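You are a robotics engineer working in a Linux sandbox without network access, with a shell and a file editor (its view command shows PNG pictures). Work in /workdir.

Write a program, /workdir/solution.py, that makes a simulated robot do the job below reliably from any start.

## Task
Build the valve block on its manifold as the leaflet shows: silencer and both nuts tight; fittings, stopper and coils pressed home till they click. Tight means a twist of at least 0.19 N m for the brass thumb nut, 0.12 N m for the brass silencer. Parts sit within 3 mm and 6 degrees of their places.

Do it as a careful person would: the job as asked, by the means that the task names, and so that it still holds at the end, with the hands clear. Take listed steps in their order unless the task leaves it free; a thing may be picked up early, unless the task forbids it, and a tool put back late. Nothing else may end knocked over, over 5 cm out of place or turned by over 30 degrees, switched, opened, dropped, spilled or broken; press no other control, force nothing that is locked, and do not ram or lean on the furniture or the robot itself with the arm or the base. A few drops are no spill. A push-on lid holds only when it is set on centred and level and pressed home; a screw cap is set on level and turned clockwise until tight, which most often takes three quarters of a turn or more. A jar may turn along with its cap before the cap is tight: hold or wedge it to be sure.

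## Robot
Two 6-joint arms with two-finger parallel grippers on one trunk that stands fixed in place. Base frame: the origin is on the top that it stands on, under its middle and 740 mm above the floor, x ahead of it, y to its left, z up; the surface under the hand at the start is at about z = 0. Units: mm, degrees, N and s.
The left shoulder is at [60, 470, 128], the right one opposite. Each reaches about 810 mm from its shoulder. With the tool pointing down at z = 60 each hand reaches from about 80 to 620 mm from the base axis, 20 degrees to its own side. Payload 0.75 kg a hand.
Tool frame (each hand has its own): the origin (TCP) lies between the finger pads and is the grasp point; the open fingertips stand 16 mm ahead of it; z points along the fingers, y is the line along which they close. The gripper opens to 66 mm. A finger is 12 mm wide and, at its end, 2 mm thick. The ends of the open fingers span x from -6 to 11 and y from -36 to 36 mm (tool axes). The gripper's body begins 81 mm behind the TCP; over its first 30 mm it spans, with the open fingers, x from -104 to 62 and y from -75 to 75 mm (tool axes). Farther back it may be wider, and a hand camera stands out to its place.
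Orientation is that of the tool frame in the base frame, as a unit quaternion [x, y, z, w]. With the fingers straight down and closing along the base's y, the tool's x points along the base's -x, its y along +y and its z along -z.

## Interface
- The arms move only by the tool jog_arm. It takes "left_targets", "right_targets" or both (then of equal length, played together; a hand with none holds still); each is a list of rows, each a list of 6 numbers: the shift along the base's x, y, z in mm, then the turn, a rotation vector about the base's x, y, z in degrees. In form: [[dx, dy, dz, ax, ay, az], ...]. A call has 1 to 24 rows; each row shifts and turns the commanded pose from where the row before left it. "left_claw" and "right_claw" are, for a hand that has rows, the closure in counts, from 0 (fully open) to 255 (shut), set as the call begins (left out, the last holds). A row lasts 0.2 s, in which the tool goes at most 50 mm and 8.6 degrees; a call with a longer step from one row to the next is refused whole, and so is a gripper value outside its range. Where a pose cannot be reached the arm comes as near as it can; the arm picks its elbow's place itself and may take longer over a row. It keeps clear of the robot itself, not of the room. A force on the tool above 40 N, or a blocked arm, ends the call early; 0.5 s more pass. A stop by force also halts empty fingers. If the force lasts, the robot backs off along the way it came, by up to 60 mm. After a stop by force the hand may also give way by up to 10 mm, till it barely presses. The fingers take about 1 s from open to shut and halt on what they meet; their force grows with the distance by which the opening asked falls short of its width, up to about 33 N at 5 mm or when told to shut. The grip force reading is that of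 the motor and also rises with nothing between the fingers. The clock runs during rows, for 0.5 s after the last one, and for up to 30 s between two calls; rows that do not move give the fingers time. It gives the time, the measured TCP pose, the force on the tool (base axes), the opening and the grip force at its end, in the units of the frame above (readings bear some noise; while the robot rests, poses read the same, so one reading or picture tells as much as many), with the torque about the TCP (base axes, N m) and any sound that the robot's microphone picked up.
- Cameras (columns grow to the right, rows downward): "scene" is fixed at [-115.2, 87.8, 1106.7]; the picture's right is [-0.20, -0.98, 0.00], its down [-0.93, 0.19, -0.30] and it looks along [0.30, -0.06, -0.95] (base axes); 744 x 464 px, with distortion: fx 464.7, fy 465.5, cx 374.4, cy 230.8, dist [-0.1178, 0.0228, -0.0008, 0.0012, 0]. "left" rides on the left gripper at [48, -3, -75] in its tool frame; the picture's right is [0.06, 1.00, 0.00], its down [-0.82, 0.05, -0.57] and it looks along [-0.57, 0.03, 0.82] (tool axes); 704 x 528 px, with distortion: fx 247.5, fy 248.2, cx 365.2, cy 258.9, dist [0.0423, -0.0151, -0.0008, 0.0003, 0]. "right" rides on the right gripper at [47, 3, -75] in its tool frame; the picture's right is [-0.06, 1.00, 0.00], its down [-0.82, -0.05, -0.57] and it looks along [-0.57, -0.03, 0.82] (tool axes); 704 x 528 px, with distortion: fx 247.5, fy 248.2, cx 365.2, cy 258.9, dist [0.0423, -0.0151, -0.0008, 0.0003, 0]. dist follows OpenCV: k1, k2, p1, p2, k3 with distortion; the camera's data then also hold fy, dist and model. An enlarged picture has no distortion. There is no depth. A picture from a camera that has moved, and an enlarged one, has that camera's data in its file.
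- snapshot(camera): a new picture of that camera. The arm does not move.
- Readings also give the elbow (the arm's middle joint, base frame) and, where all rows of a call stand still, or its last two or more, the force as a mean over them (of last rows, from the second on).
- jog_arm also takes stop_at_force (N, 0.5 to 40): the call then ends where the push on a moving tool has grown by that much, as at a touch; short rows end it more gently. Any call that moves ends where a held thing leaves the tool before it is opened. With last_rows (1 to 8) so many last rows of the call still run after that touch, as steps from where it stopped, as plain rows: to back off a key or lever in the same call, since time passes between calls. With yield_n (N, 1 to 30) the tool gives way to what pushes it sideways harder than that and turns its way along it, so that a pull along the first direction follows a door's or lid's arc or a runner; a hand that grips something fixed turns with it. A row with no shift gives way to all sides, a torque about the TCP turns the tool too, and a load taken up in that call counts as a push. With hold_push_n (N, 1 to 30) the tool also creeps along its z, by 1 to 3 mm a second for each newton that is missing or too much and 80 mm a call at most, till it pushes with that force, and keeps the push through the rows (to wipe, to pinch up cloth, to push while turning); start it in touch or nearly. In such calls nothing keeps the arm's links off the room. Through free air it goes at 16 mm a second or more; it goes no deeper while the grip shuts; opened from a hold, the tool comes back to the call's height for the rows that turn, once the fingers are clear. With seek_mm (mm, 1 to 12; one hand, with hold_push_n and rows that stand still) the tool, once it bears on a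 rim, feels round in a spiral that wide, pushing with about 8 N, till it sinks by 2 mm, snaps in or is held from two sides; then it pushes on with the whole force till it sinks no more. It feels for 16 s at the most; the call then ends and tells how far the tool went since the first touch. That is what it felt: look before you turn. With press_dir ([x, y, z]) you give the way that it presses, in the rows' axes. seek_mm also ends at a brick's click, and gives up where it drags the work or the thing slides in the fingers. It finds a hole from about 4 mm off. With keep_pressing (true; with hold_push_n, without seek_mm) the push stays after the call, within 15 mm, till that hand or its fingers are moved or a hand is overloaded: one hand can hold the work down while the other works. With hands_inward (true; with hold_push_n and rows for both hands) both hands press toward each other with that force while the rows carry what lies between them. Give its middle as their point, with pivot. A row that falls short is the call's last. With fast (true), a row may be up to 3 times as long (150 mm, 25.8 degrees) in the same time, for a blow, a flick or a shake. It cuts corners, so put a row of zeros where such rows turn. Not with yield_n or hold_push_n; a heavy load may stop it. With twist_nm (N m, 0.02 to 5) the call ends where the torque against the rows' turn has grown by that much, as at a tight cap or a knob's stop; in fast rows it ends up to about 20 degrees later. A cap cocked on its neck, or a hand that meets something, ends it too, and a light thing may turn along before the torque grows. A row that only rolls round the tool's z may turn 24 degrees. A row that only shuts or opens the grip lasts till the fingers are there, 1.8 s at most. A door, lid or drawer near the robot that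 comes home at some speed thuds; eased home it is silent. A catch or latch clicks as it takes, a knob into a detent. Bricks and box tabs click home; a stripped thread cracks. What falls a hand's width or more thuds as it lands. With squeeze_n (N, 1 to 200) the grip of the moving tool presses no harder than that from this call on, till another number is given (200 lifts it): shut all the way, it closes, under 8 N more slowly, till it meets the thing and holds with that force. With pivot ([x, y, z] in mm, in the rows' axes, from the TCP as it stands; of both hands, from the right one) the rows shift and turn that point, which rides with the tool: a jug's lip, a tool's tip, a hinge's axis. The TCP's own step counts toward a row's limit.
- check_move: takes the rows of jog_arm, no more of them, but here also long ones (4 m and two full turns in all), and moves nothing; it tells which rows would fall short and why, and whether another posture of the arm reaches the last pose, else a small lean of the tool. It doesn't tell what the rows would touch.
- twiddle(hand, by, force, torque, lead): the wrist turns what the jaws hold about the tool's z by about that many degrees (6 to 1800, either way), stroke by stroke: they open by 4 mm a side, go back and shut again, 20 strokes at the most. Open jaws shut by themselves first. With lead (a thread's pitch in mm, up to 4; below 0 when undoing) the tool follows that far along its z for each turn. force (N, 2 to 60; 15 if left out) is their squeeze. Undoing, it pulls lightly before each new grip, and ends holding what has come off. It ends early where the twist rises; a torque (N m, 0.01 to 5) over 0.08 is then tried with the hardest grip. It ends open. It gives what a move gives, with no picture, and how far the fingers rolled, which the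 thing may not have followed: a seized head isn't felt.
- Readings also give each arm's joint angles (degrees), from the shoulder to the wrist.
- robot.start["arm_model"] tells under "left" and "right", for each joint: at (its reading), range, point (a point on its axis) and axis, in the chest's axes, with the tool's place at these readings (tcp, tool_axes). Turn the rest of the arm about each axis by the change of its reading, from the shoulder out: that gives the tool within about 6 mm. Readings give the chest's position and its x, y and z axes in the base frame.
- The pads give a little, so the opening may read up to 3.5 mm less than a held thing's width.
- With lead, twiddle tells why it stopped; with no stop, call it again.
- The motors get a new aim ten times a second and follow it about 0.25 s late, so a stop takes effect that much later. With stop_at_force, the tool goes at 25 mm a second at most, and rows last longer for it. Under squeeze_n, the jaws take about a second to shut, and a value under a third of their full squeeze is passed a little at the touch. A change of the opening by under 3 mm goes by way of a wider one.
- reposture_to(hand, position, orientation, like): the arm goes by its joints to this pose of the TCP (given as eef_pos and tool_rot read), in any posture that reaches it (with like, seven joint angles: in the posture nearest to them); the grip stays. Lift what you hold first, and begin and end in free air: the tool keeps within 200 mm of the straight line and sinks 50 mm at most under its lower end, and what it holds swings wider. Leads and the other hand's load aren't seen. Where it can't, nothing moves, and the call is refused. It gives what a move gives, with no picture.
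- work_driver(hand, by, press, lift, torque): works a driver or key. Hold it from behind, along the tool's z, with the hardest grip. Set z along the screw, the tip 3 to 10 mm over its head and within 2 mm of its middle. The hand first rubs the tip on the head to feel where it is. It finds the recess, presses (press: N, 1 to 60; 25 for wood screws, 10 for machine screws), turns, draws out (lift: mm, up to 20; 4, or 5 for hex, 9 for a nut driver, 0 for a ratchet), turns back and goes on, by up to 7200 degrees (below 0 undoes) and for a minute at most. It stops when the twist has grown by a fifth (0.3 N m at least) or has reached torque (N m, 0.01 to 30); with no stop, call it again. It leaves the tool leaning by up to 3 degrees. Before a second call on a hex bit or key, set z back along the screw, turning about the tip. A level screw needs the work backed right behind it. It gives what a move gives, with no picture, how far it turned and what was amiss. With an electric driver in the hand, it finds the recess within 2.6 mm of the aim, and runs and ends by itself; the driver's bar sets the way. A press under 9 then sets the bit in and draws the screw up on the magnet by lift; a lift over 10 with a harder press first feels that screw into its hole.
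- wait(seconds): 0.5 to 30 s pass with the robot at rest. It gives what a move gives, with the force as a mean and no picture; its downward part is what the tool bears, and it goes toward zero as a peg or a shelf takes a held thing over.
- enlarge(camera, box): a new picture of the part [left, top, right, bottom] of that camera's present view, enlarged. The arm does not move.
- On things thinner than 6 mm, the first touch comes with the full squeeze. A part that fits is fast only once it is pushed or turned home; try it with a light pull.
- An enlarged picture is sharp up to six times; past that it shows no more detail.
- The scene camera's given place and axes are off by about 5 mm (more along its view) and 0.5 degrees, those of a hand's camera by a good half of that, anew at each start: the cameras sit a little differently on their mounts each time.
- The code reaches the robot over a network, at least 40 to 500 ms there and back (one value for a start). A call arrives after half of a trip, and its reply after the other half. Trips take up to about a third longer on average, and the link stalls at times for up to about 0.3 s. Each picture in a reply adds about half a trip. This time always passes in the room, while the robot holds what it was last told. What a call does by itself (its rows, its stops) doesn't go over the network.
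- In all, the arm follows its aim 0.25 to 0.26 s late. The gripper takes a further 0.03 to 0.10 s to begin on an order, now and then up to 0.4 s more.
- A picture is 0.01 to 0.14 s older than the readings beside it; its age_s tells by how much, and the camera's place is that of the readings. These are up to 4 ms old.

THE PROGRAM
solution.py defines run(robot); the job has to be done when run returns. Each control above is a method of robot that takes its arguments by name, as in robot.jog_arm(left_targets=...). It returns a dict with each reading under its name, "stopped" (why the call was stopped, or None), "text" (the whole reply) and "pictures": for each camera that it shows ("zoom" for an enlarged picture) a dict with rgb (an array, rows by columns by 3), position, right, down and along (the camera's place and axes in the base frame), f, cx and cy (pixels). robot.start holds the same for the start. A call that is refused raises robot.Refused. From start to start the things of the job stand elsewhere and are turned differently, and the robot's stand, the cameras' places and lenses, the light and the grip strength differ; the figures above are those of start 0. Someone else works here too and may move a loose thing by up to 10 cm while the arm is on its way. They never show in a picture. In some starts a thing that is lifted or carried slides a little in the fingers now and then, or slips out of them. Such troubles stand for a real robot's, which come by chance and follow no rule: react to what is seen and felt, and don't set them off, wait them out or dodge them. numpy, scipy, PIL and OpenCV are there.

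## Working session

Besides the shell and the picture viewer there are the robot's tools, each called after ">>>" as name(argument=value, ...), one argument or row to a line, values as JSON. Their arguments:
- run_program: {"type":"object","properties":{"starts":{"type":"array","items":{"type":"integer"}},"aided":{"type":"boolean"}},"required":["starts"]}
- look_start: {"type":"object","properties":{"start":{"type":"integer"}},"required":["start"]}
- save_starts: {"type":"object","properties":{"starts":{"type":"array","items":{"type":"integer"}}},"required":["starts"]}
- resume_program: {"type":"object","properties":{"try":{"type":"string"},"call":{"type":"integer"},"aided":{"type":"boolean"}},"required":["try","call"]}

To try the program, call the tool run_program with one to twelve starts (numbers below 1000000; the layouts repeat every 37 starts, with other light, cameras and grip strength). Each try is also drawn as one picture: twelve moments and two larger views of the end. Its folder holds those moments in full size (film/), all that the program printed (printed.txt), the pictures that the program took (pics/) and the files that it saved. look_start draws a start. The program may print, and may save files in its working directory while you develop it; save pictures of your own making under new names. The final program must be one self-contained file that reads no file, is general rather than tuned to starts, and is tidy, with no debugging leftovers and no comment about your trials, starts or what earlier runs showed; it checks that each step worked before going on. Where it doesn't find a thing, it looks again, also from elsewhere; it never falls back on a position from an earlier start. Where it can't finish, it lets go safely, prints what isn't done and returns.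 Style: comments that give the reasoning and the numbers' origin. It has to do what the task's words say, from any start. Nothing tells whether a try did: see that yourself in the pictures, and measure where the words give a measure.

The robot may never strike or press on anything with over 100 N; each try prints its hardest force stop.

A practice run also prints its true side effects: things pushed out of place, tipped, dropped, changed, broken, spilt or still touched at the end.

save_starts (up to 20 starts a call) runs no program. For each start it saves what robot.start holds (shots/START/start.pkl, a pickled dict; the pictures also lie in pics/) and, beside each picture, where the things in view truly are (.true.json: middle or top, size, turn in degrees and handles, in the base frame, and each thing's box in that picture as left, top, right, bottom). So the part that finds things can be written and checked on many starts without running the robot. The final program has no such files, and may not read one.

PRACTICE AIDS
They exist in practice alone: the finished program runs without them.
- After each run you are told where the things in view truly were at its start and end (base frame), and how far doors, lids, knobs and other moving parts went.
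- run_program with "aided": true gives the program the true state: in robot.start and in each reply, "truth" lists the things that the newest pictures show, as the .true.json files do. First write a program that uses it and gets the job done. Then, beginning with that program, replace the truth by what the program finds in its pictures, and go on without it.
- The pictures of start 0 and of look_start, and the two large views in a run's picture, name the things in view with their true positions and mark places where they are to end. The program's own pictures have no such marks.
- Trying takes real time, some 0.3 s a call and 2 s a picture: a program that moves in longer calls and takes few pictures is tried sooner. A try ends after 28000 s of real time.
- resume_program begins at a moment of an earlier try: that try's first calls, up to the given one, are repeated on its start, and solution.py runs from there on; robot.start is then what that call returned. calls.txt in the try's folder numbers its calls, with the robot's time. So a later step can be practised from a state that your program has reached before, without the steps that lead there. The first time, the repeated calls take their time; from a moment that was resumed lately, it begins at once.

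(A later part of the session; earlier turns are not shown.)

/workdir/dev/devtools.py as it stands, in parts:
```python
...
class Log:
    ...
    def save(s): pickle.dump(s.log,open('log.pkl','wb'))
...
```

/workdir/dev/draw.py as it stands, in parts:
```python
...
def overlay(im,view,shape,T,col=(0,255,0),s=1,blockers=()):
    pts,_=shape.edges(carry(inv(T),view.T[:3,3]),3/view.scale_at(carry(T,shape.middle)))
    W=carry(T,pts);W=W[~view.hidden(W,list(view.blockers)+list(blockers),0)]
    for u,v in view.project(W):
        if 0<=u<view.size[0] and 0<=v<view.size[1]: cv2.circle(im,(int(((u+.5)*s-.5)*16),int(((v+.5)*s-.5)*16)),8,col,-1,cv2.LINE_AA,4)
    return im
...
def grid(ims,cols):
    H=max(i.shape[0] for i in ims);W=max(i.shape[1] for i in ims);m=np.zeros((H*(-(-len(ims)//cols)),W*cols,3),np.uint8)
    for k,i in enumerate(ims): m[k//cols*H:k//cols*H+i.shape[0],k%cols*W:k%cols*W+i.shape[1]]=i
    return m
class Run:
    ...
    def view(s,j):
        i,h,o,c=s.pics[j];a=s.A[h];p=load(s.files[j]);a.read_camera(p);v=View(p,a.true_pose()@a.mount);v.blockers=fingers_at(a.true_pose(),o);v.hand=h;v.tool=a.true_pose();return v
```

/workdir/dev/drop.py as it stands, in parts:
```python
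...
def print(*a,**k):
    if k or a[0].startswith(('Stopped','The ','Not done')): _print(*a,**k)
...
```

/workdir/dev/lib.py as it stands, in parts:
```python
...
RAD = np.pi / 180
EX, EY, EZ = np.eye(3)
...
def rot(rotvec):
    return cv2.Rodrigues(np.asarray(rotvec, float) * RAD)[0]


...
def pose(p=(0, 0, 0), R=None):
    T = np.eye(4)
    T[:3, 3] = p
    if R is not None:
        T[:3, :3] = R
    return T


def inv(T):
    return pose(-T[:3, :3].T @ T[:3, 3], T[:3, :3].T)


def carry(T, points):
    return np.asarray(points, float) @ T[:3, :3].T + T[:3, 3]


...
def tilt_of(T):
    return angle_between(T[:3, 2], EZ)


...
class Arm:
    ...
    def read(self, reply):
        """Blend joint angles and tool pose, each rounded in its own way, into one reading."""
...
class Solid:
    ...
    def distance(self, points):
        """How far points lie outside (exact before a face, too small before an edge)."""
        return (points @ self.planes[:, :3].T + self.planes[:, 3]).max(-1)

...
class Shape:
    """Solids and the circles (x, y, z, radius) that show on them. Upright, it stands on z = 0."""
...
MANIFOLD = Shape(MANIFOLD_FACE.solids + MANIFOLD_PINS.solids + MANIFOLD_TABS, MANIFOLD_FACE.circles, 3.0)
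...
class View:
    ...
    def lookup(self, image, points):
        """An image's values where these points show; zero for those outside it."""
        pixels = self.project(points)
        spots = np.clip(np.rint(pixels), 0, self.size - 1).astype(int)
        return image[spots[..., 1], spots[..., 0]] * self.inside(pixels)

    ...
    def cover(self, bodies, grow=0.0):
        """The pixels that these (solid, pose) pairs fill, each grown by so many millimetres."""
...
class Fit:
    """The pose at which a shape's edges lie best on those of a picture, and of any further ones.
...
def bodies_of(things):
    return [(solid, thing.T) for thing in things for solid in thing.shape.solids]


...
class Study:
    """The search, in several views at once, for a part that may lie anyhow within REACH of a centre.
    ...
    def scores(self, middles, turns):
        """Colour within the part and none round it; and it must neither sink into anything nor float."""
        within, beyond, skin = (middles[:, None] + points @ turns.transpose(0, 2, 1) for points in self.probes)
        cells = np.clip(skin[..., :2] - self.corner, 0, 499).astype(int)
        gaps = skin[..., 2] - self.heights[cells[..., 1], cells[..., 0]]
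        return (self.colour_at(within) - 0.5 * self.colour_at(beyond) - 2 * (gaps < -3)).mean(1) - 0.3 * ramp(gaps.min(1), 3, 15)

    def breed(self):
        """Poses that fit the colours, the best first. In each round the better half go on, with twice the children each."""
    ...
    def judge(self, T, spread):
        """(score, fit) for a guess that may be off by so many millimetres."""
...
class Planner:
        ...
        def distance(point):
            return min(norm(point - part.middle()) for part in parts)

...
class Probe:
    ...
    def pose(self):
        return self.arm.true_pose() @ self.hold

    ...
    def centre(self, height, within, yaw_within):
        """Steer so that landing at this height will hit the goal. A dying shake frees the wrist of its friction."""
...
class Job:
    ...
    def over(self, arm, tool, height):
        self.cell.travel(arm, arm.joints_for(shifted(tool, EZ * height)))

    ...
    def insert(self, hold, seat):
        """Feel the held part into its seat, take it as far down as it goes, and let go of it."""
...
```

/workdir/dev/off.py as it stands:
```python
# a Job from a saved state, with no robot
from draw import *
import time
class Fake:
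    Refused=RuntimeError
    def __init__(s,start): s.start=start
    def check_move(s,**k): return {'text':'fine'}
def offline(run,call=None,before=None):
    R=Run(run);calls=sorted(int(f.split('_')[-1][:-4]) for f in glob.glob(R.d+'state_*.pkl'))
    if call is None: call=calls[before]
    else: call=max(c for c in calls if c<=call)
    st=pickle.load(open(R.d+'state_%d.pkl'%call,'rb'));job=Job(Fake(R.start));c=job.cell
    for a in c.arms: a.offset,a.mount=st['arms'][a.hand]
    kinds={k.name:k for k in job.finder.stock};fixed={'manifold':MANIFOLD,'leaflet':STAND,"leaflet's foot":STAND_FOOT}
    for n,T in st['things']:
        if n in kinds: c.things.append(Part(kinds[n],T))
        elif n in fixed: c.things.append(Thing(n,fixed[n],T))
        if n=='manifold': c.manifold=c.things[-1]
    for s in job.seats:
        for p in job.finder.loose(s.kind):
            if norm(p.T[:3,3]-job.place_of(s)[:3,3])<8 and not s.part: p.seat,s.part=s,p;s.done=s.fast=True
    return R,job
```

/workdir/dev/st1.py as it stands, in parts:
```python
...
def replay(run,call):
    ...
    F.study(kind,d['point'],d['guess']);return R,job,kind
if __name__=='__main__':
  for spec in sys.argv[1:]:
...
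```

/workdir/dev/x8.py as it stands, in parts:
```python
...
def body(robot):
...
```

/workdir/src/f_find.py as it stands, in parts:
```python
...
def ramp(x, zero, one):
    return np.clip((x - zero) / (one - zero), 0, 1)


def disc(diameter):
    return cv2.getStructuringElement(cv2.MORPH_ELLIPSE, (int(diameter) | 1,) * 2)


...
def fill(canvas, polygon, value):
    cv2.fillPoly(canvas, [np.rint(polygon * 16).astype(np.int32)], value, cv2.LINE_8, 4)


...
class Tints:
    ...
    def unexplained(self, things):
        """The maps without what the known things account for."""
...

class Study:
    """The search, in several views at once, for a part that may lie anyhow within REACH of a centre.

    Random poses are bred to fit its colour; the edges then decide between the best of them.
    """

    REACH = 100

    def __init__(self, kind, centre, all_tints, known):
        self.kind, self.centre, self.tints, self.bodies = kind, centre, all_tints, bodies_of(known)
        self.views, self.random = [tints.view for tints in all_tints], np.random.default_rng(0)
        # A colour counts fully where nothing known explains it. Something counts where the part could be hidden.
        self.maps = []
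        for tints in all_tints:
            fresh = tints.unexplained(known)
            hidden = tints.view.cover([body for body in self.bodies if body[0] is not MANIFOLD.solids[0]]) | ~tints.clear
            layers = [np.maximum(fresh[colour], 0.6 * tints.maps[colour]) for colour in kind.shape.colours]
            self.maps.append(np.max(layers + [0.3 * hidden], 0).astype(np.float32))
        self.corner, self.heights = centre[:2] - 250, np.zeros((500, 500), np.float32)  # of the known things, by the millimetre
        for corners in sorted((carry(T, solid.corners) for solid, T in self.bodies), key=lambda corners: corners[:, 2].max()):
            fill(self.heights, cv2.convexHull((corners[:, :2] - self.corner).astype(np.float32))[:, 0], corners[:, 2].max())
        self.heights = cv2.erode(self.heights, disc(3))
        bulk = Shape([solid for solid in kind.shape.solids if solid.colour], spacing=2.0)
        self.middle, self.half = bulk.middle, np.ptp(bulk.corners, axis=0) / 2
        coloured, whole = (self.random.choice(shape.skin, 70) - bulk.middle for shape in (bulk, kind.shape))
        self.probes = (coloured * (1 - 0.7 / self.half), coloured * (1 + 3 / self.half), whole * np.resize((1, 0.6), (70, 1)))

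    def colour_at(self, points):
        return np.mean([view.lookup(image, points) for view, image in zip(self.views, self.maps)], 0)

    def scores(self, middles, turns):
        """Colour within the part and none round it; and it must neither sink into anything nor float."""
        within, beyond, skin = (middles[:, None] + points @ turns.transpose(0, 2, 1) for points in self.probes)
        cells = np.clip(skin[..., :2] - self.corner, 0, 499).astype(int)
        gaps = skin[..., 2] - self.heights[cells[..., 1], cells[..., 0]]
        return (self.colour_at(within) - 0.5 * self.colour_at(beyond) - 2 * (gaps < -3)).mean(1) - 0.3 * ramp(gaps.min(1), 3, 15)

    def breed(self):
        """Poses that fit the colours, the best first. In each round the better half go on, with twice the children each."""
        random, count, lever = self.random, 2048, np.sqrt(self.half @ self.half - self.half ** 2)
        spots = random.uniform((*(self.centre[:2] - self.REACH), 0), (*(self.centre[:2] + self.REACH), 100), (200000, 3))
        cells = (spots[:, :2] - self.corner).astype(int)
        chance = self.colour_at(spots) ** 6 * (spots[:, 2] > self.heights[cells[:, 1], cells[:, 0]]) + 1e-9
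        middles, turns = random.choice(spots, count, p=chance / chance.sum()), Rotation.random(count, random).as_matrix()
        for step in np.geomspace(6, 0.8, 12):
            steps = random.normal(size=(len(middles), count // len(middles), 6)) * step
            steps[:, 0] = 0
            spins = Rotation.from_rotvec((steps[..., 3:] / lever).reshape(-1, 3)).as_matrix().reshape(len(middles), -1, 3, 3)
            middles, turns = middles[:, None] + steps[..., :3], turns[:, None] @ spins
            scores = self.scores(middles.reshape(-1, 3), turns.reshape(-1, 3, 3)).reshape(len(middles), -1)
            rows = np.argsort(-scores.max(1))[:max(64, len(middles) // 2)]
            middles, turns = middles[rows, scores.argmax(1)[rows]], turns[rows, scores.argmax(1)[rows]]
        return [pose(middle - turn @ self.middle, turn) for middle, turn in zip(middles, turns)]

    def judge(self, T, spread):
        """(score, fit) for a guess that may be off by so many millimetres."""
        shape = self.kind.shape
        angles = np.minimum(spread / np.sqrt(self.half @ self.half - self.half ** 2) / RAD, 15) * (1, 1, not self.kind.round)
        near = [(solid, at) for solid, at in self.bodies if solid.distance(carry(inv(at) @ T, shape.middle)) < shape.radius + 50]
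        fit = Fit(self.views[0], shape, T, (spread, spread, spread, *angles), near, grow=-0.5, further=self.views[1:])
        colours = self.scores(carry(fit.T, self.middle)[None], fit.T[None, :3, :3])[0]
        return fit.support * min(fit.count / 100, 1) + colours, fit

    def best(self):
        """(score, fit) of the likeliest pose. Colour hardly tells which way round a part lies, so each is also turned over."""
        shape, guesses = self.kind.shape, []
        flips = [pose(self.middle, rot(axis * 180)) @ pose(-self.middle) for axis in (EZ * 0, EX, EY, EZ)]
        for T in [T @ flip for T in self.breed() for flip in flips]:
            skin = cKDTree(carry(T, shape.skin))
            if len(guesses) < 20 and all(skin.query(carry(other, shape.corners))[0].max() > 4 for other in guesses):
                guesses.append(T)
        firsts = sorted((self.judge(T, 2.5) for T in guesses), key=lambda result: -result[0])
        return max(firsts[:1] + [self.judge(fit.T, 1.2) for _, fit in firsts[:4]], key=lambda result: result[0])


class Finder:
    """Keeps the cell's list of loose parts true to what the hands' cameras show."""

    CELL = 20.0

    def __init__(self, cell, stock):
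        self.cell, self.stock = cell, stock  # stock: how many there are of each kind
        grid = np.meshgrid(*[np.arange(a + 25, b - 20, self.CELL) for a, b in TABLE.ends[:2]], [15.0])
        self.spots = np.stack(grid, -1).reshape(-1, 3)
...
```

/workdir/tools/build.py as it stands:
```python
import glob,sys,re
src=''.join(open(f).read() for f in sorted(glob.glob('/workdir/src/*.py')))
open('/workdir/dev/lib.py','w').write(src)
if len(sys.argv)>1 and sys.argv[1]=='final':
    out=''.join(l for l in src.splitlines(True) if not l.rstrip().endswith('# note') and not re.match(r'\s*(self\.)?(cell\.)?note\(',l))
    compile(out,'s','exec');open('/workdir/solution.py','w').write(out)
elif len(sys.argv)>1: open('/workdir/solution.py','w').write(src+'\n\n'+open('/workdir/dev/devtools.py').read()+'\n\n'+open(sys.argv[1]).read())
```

```bash
cd /workdir/dev; cat > st2.py <<'E'
from st1 import *
import lib
got=[]
class Stop(Exception): pass
def grab(run,call):
    old=Study.best
    def best(self): got.append(self);raise Stop()
    Study.best=best
    try: replay(run,call)
    except Stop: pass
    Study.best=old;return got[-1]
if __name__=='__main__':
    S=grab('030_start7',432)
    T=pose((258.5,-22.4,42),rot(EZ*31)@rot(EY*180));T=pose((258.5,-22.4,34),rot(EZ*31))
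    sc=lambda T:S.scores(carry(T,S.middle)[None],T[None,:3,:3])[0]
    print(sc(T),S.judge(T,1.2)[0])
    for seed in range(3):
        S.random=np.random.default_rng(seed);B=S.breed()
        print([(round(sc(B_),2),*carry(B_,S.middle).round().astype(int).tolist(),round(tilt_of(B_))) for B_ in B[::5]])
    save(cv2.resize(grid([overlay(np.repeat((m*255).astype(np.uint8)[...,None],3,2),v,S.kind.shape,T) for v,m in zip(S.views,S.maps)],2),None,fx=.8,fy=.8))
E
python3 st2.py | sed 's/np.float64//g'
```

```text
0.45176518176283154 1.331222890418471
[((0.55), 256, -26, 41, 100), ((0.53), 252, -22, 36, 78), ((0.52), 259, -23, 38, 154), ((0.51), 260, -22, 38, 78), ((0.51), 257, -22, 34, 87), ((0.5), 263, -21, 39, 64), ((0.49), 248, -32, 53, 67), ((0.48), 258, -21, 40, 15), ((0.48), 261, -24, 42, 28), ((0.47), 240, -31, 45, 62), ((0.47), 248, -35, 53, 118), ((0.45), 260, -24, 42, 51), ((0.42), 260, -40, 45, 25)]
[((0.55), 256, -25, 39, 103), ((0.53), 258, -23, 37, 88), ((0.52), 258, -23, 38, 150), ((0.51), 257, -23, 39, 82), ((0.5), 253, -31, 50, 64), ((0.5), 259, -23, 40, 68), ((0.49), 256, -19, 48, 81), ((0.49), 253, -22, 51, 84), ((0.48), 254, -25, 39, 114), ((0.47), 251, -24, 51, 98), ((0.46), 262, -21, 37, 127), ((0.45), 272, -19, 42, 55), ((0.43), 244, -26, 36, 96)]
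[((0.54), 259, -23, 36, 91), ((0.53), 259, -23, 40, 157), ((0.52), 256, -23, 37, 85), ((0.52), 259, -23, 38, 99), ((0.51), 257, -32, 45, 112), ((0.5), 259, -24, 40, 73), ((0.5), 261, -22, 36, 101), ((0.5), 258, -23, 39, 42), ((0.48), 258, -25, 44, 61), ((0.48), 250, -32, 52, 66), ((0.47), 257, -23, 46, 121), ((0.46), 256, -24, 41, 157), ((0.44), 268, -17, 40, 9)]
```

View /tmp/m.png

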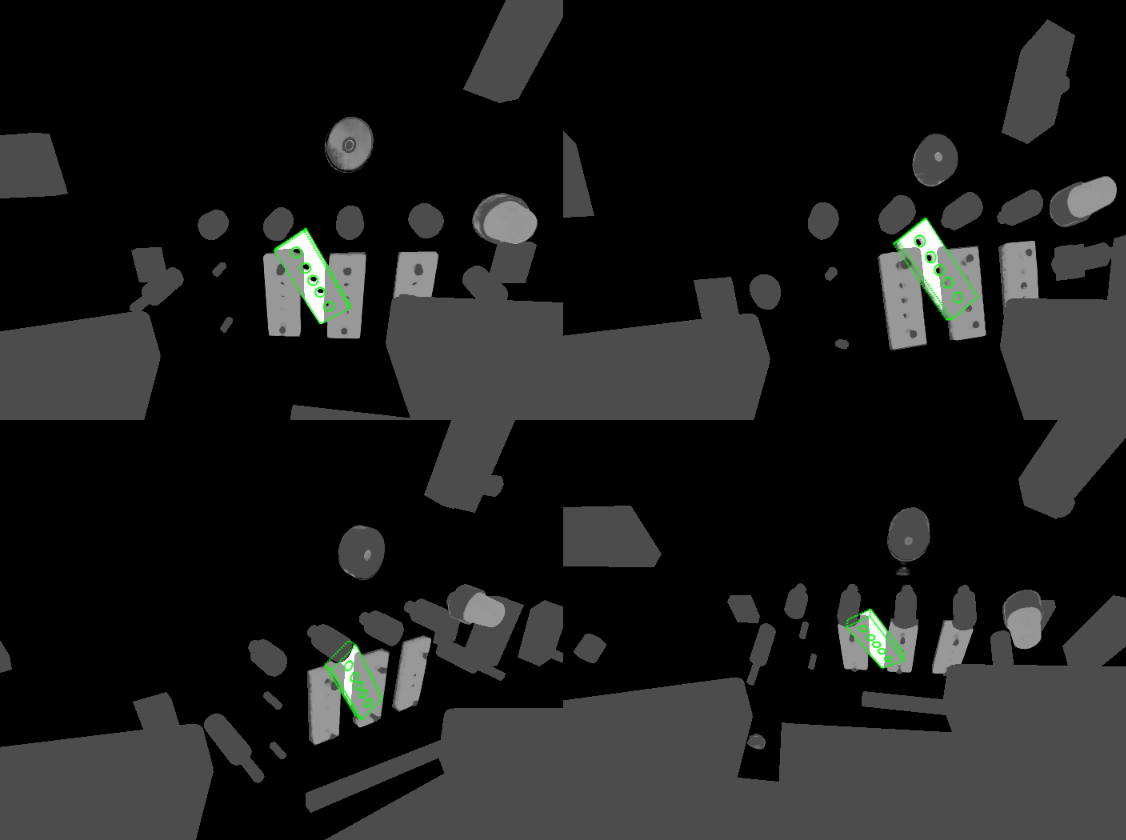

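```bash
cd /workdir; python3 - <<'E'
import sys
sys.path.insert(0,'/workdir/tools'); from sub import sub
s=open('/workdir/src/f_find.py').read()
a=s.index('class Study:');b=s.index('class Finder:')
s=s[:a]+'''class Study:
    """The search, in several views at once, for a part that may lie anyhow within REACH of a centre.

    Random poses are bred to fit its colour; the edges then decide between the best of them.
    """

    REACH = 100

    def __init__(self, kind, centre, all_tints, known):
        self.kind, self.bodies, self.random = kind, bodies_of(known), np.random.default_rng(0)
        self.views, self.maps, fresh = [tints.view for tints in all_tints], [], []
        for tints in all_tints:  # where the part could be hidden, the lack of its colour counts for less
            hidden = tints.view.cover([body for body in self.bodies if body[0] is not MANIFOLD.solids[0]]) | ~tints.clear
            self.maps.append(np.max([tints.maps[colour] for colour in kind.shape.colours] + [0.3 * hidden], 0))
            fresh.append(np.max([tints.unexplained(known)[colour] for colour in kind.shape.colours], 0))
        self.corner, self.heights = centre[:2] - 250, np.zeros((500, 500), np.float32)  # of the known things, by the millimetre
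        for corners in sorted((carry(T, solid.corners) for solid, T in self.bodies), key=lambda corners: corners[:, 2].max()):
            fill(self.heights, cv2.convexHull((corners[:, :2] - self.corner).astype(np.float32))[:, 0], corners[:, 2].max())
        self.heights = cv2.erode(self.heights, disc(3))
        bulk = Shape([solid for solid in kind.shape.solids if solid.colour], spacing=2.0)
        self.middle, self.half = bulk.middle, np.ptp(bulk.corners, axis=0) / 2
        self.levers = np.sqrt(self.half @ self.half - self.half ** 2)  # mm to the radian about each of its axes
        self.coloured = (self.random.choice(bulk.skin, 70) - bulk.middle) * (1 - 0.7 / self.half)
        self.whole = (self.random.choice(kind.shape.skin, 70) - bulk.middle) * np.resize((1, 0.6), (70, 1))
        # Spots that all views allow. The lines of sight to those whose colour nothing known explains should meet the part.
        spots = self.random.uniform((*(centre[:2] - self.REACH), 0), (*(centre[:2] + self.REACH), 100), (200000, 3))
        chance = self.colour_at(spots) ** 6 * (self.gaps(spots) > 0)
        news = [view.lookup(image, spots) for view, image in zip(self.views, fresh)]
        self.spots = self.draw(spots, chance * (0.1 + np.mean(news, 0)), 2048)
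        self.eyes = np.repeat([view.T[:3, 3] for view in self.views], 30, 0)
        self.sights = np.vstack([self.draw(spots, chance * new, 30) for new in news]) - self.eyes

    def draw(self, spots, chance, count):
        return self.random.choice(spots, count, p=(chance + 1e-9) / (chance + 1e-9).sum())

    def colour_at(self, points):
        return np.mean([view.lookup(image, points) for view, image in zip(self.views, self.maps)], 0)

    def gaps(self, points):
        cells = np.clip(points[..., :2] - self.corner, 0, 499).astype(int)
        return points[..., 2] - self.heights[cells[..., 1], cells[..., 0]]

    def scores(self, middles, turns):
        """A part should have its colour all over and explain what is new; and it must neither sink into anything nor float."""
        coloured, whole = (middles[:, None] + points @ turns.transpose(0, 2, 1) for points in (self.coloured, self.whole))
        eyes, sights = (self.eyes - middles[:, None]) @ turns, self.sights @ turns + 1e-9
        enter, leave = ((side * np.sign(sights) * self.half - eyes) / sights for side in (-1, 1))
        explained, gaps = (enter.max(-1) < leave.min(-1)).mean(1), self.gaps(whole)
        return (0.7 * self.colour_at(coloured) - 2 * (gaps < -3)).mean(1) + 0.3 * explained - 0.3 * ramp(gaps.min(1), 3, 15)

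    def breed(self):
        """Poses that fit the colours, the best first. In each round the better half go on, with twice the children each."""
        middles, count = self.spots, len(self.spots)
        turns = Rotation.random(count, self.random).as_matrix()
        for step in np.geomspace(6, 0.8, 12):
            steps = self.random.normal(size=(len(middles), count // len(middles), 6)) * step
            steps[:, 0] = 0
            spins = Rotation.from_rotvec((steps[..., 3:] / self.levers).reshape(-1, 3)).as_matrix().reshape(len(middles), -1, 3, 3)
            middles, turns = middles[:, None] + steps[..., :3], turns[:, None] @ spins
            scores = self.scores(middles.reshape(-1, 3), turns.reshape(-1, 3, 3)).reshape(len(middles), -1)
            rows = np.argsort(-scores.max(1))[:max(64, len(middles) // 2)]
            middles, turns = middles[rows, scores.argmax(1)[rows]], turns[rows, scores.argmax(1)[rows]]
        return [pose(middle - turn @ self.middle, turn) for middle, turn in zip(middles, turns)]

    def guesses(self):
        """The best poses that differ. Colour hardly tells which way round a part lies, so each is also turned over."""
        shape, found = self.kind.shape, []
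        flips = [pose(self.middle, rot(axis * 180)) @ pose(-self.middle) for axis in (np.zeros(3), EX, EY, EZ)]
        for T in [T @ flip for T in self.breed() for flip in flips]:
            skin = cKDTree(carry(T, shape.skin))
            if len(found) < 20 and all(skin.query(carry(other, shape.corners))[0].max() > 4 for other in found):
                found.append(T)
        return found

    def judge(self, T, spread):
        """(score, fit) for a guess that may be off by so many millimetres."""
        shape, angles = self.kind.shape, np.minimum(spread / self.levers / RAD, 15) * (1, 1, not self.kind.round)
        near = [(solid, at) for solid, at in self.bodies if solid.distance(carry(inv(at) @ T, shape.middle)) < shape.radius + 50]
        fit = Fit(self.views[0], shape, T, (spread, spread, spread, *angles), near, grow=-0.5, further=self.views[1:])
        return fit.support * min(fit.count / 100, 1) + self.scores(carry(fit.T, self.middle)[None], fit.T[None, :3, :3])[0], fit

    def best(self):
        """(score, fit) of the likeliest pose."""
        firsts = sorted((self.judge(T, 2.5) for T in self.guesses()), key=lambda result: -result[0])
        return max(firsts[:1] + [self.judge(fit.T, 1.2) for _, fit in firsts[:4]], key=lambda result: result[0])


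'''+s[b:]
open('/workdir/src/f_find.py','w').write(s)
E
python3 tools/build.py; cd dev
A="030_start7:432 030_start7:459 030_start7:488 030_start10:836 030_start10:885 030_start11:475 030_start11:635 030_start3:210 030_start0:530 030_start0:468 030_start5:718 030_start14:822 030_start14:917"
B="030_start9:1031 030_start9:790 030_start13:850 030_start13:643 030_start17:1266 030_start17:596 030_start17:872 030_start17:709 030_start14:207 030_start14:134 030_start5:395 030_start10:287 030_start0:210"
(python3 st1.py $A > /tmp/a.txt 2>&1 &  python3 st1.py $B > /tmp/b.txt 2>&1; wait); cat /tmp/a.txt /tmp/b.txt
```

```text
start7 432 study seal 4 1.85 0.9 0.89 603 (array([259., -22.,  34.]), 0)
start7 459 study seal 4 1.89 0.9 0.94 617 (array([259., -22.,  34.]), 0)
start7 488 study seal 4 1.88 0.9 0.93 617 (array([259., -22.,  34.]), 0)
start10 836 study coil 4 1.63 0.9 0.67 401 (array([328.,  -7.,  77.]), 68)
start10 885 study coil 4 1.58 0.9 0.62 386 (array([329.,  -7.,  77.]), 69)
start11 475 study green valve 4 1.3 1.72 0.45 852 (array([344.,   9.,  51.]), 90)
start11 635 study strap 4 1.82 0.9 0.91 1016 (array([329.,  35.,  71.]), 90)
start3 210 study silencer 4 1.62 0.9 0.64 552 (array([258.,  33.,  26.]), 34)
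start0 530 study seal 4 1.95 0.9 0.97 478 (array([520., 155.,   6.]), 12)
start0 468 study seal 4 1.89 0.95 0.93 492 (array([452., 102.,   8.]), 16)
start5 718 study thumb nut 4 1.59 0.9 0.71 238 (array([ 486., -181.,    3.]), 41)
start14 822 study blanking block 4 0.96 0.9 0.24 838 (array([280.,  14.,  74.]), 133)
start14 917 study blanking block 4 1.03 0.9 0.34 657 (array([275.,  16.,  42.]), 54)
start9 1031 study thumb nut 4 0.81 0.9 0.36 262 (array([ 377., -150.,   74.]), 103)
start9 790 study thumb nut 4 0.79 0.9 0.38 293 (array([ 378., -147.,   77.]), 108)
start13 850 study thumb nut 4 0.89 0.9 0.44 319 (array([366., -23.,  60.]), 42)
start13 643 study thumb nut 4 0.81 0.9 0.33 302 (array([372., -25.,  59.]), 29)
start17 1266 study coil 4 0.64 0.9 0.18 327 (array([282., -50.,   4.]), 14)
start17 596 study fitting 4 1.57 1.61 0.65 313 (array([ 196., -206.,    7.]), 92)
start17 872 study seal 4 1.93 2.01 0.96 619 (array([217.,  35.,  26.]), 0)
start17 709 study stopper 4 1.78 0.83 0.81 339 (array([197.,   6.,  26.]), 0)
start14 207 study fitting 4 1.51 1.54 0.64 322 (array([180., 175.,   9.]), 93)
start14 134 study silencer 4 1.68 1.73 0.7 572 (array([243., 121.,  42.]), 101)
start5 395 study seal 4 1.75 1.81 0.84 391 (array([376., -30.,  37.]), 90)
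start10 287 study stopper 4 1.79 1.87 0.82 332 (array([ 266., -177.,   54.]), 180)
start0 210 study fitting 4 1.81 1.87 0.81 354 (array([367.,  77.,  34.]), 91)
```

```bash
cd /workdir; ls; ls src; wc -l src/*
```

```text
bak
dev
pics
runs
shots
solution.py
src
start0
tools
a_geometry.py
b_arm.py
c_shapes.py
d_vision.py
e_cell.py
f_find.py
g_plan.py
h_feel.py
i_job.py
   123 src/a_geometry.py
   261 src/b_arm.py
   227 src/c_shapes.py
   263 src/d_vision.py
   300 src/e_cell.py
   538 src/f_find.py
   292 src/g_plan.py
   211 src/h_feel.py
   438 src/i_job.py
  2653 total
```

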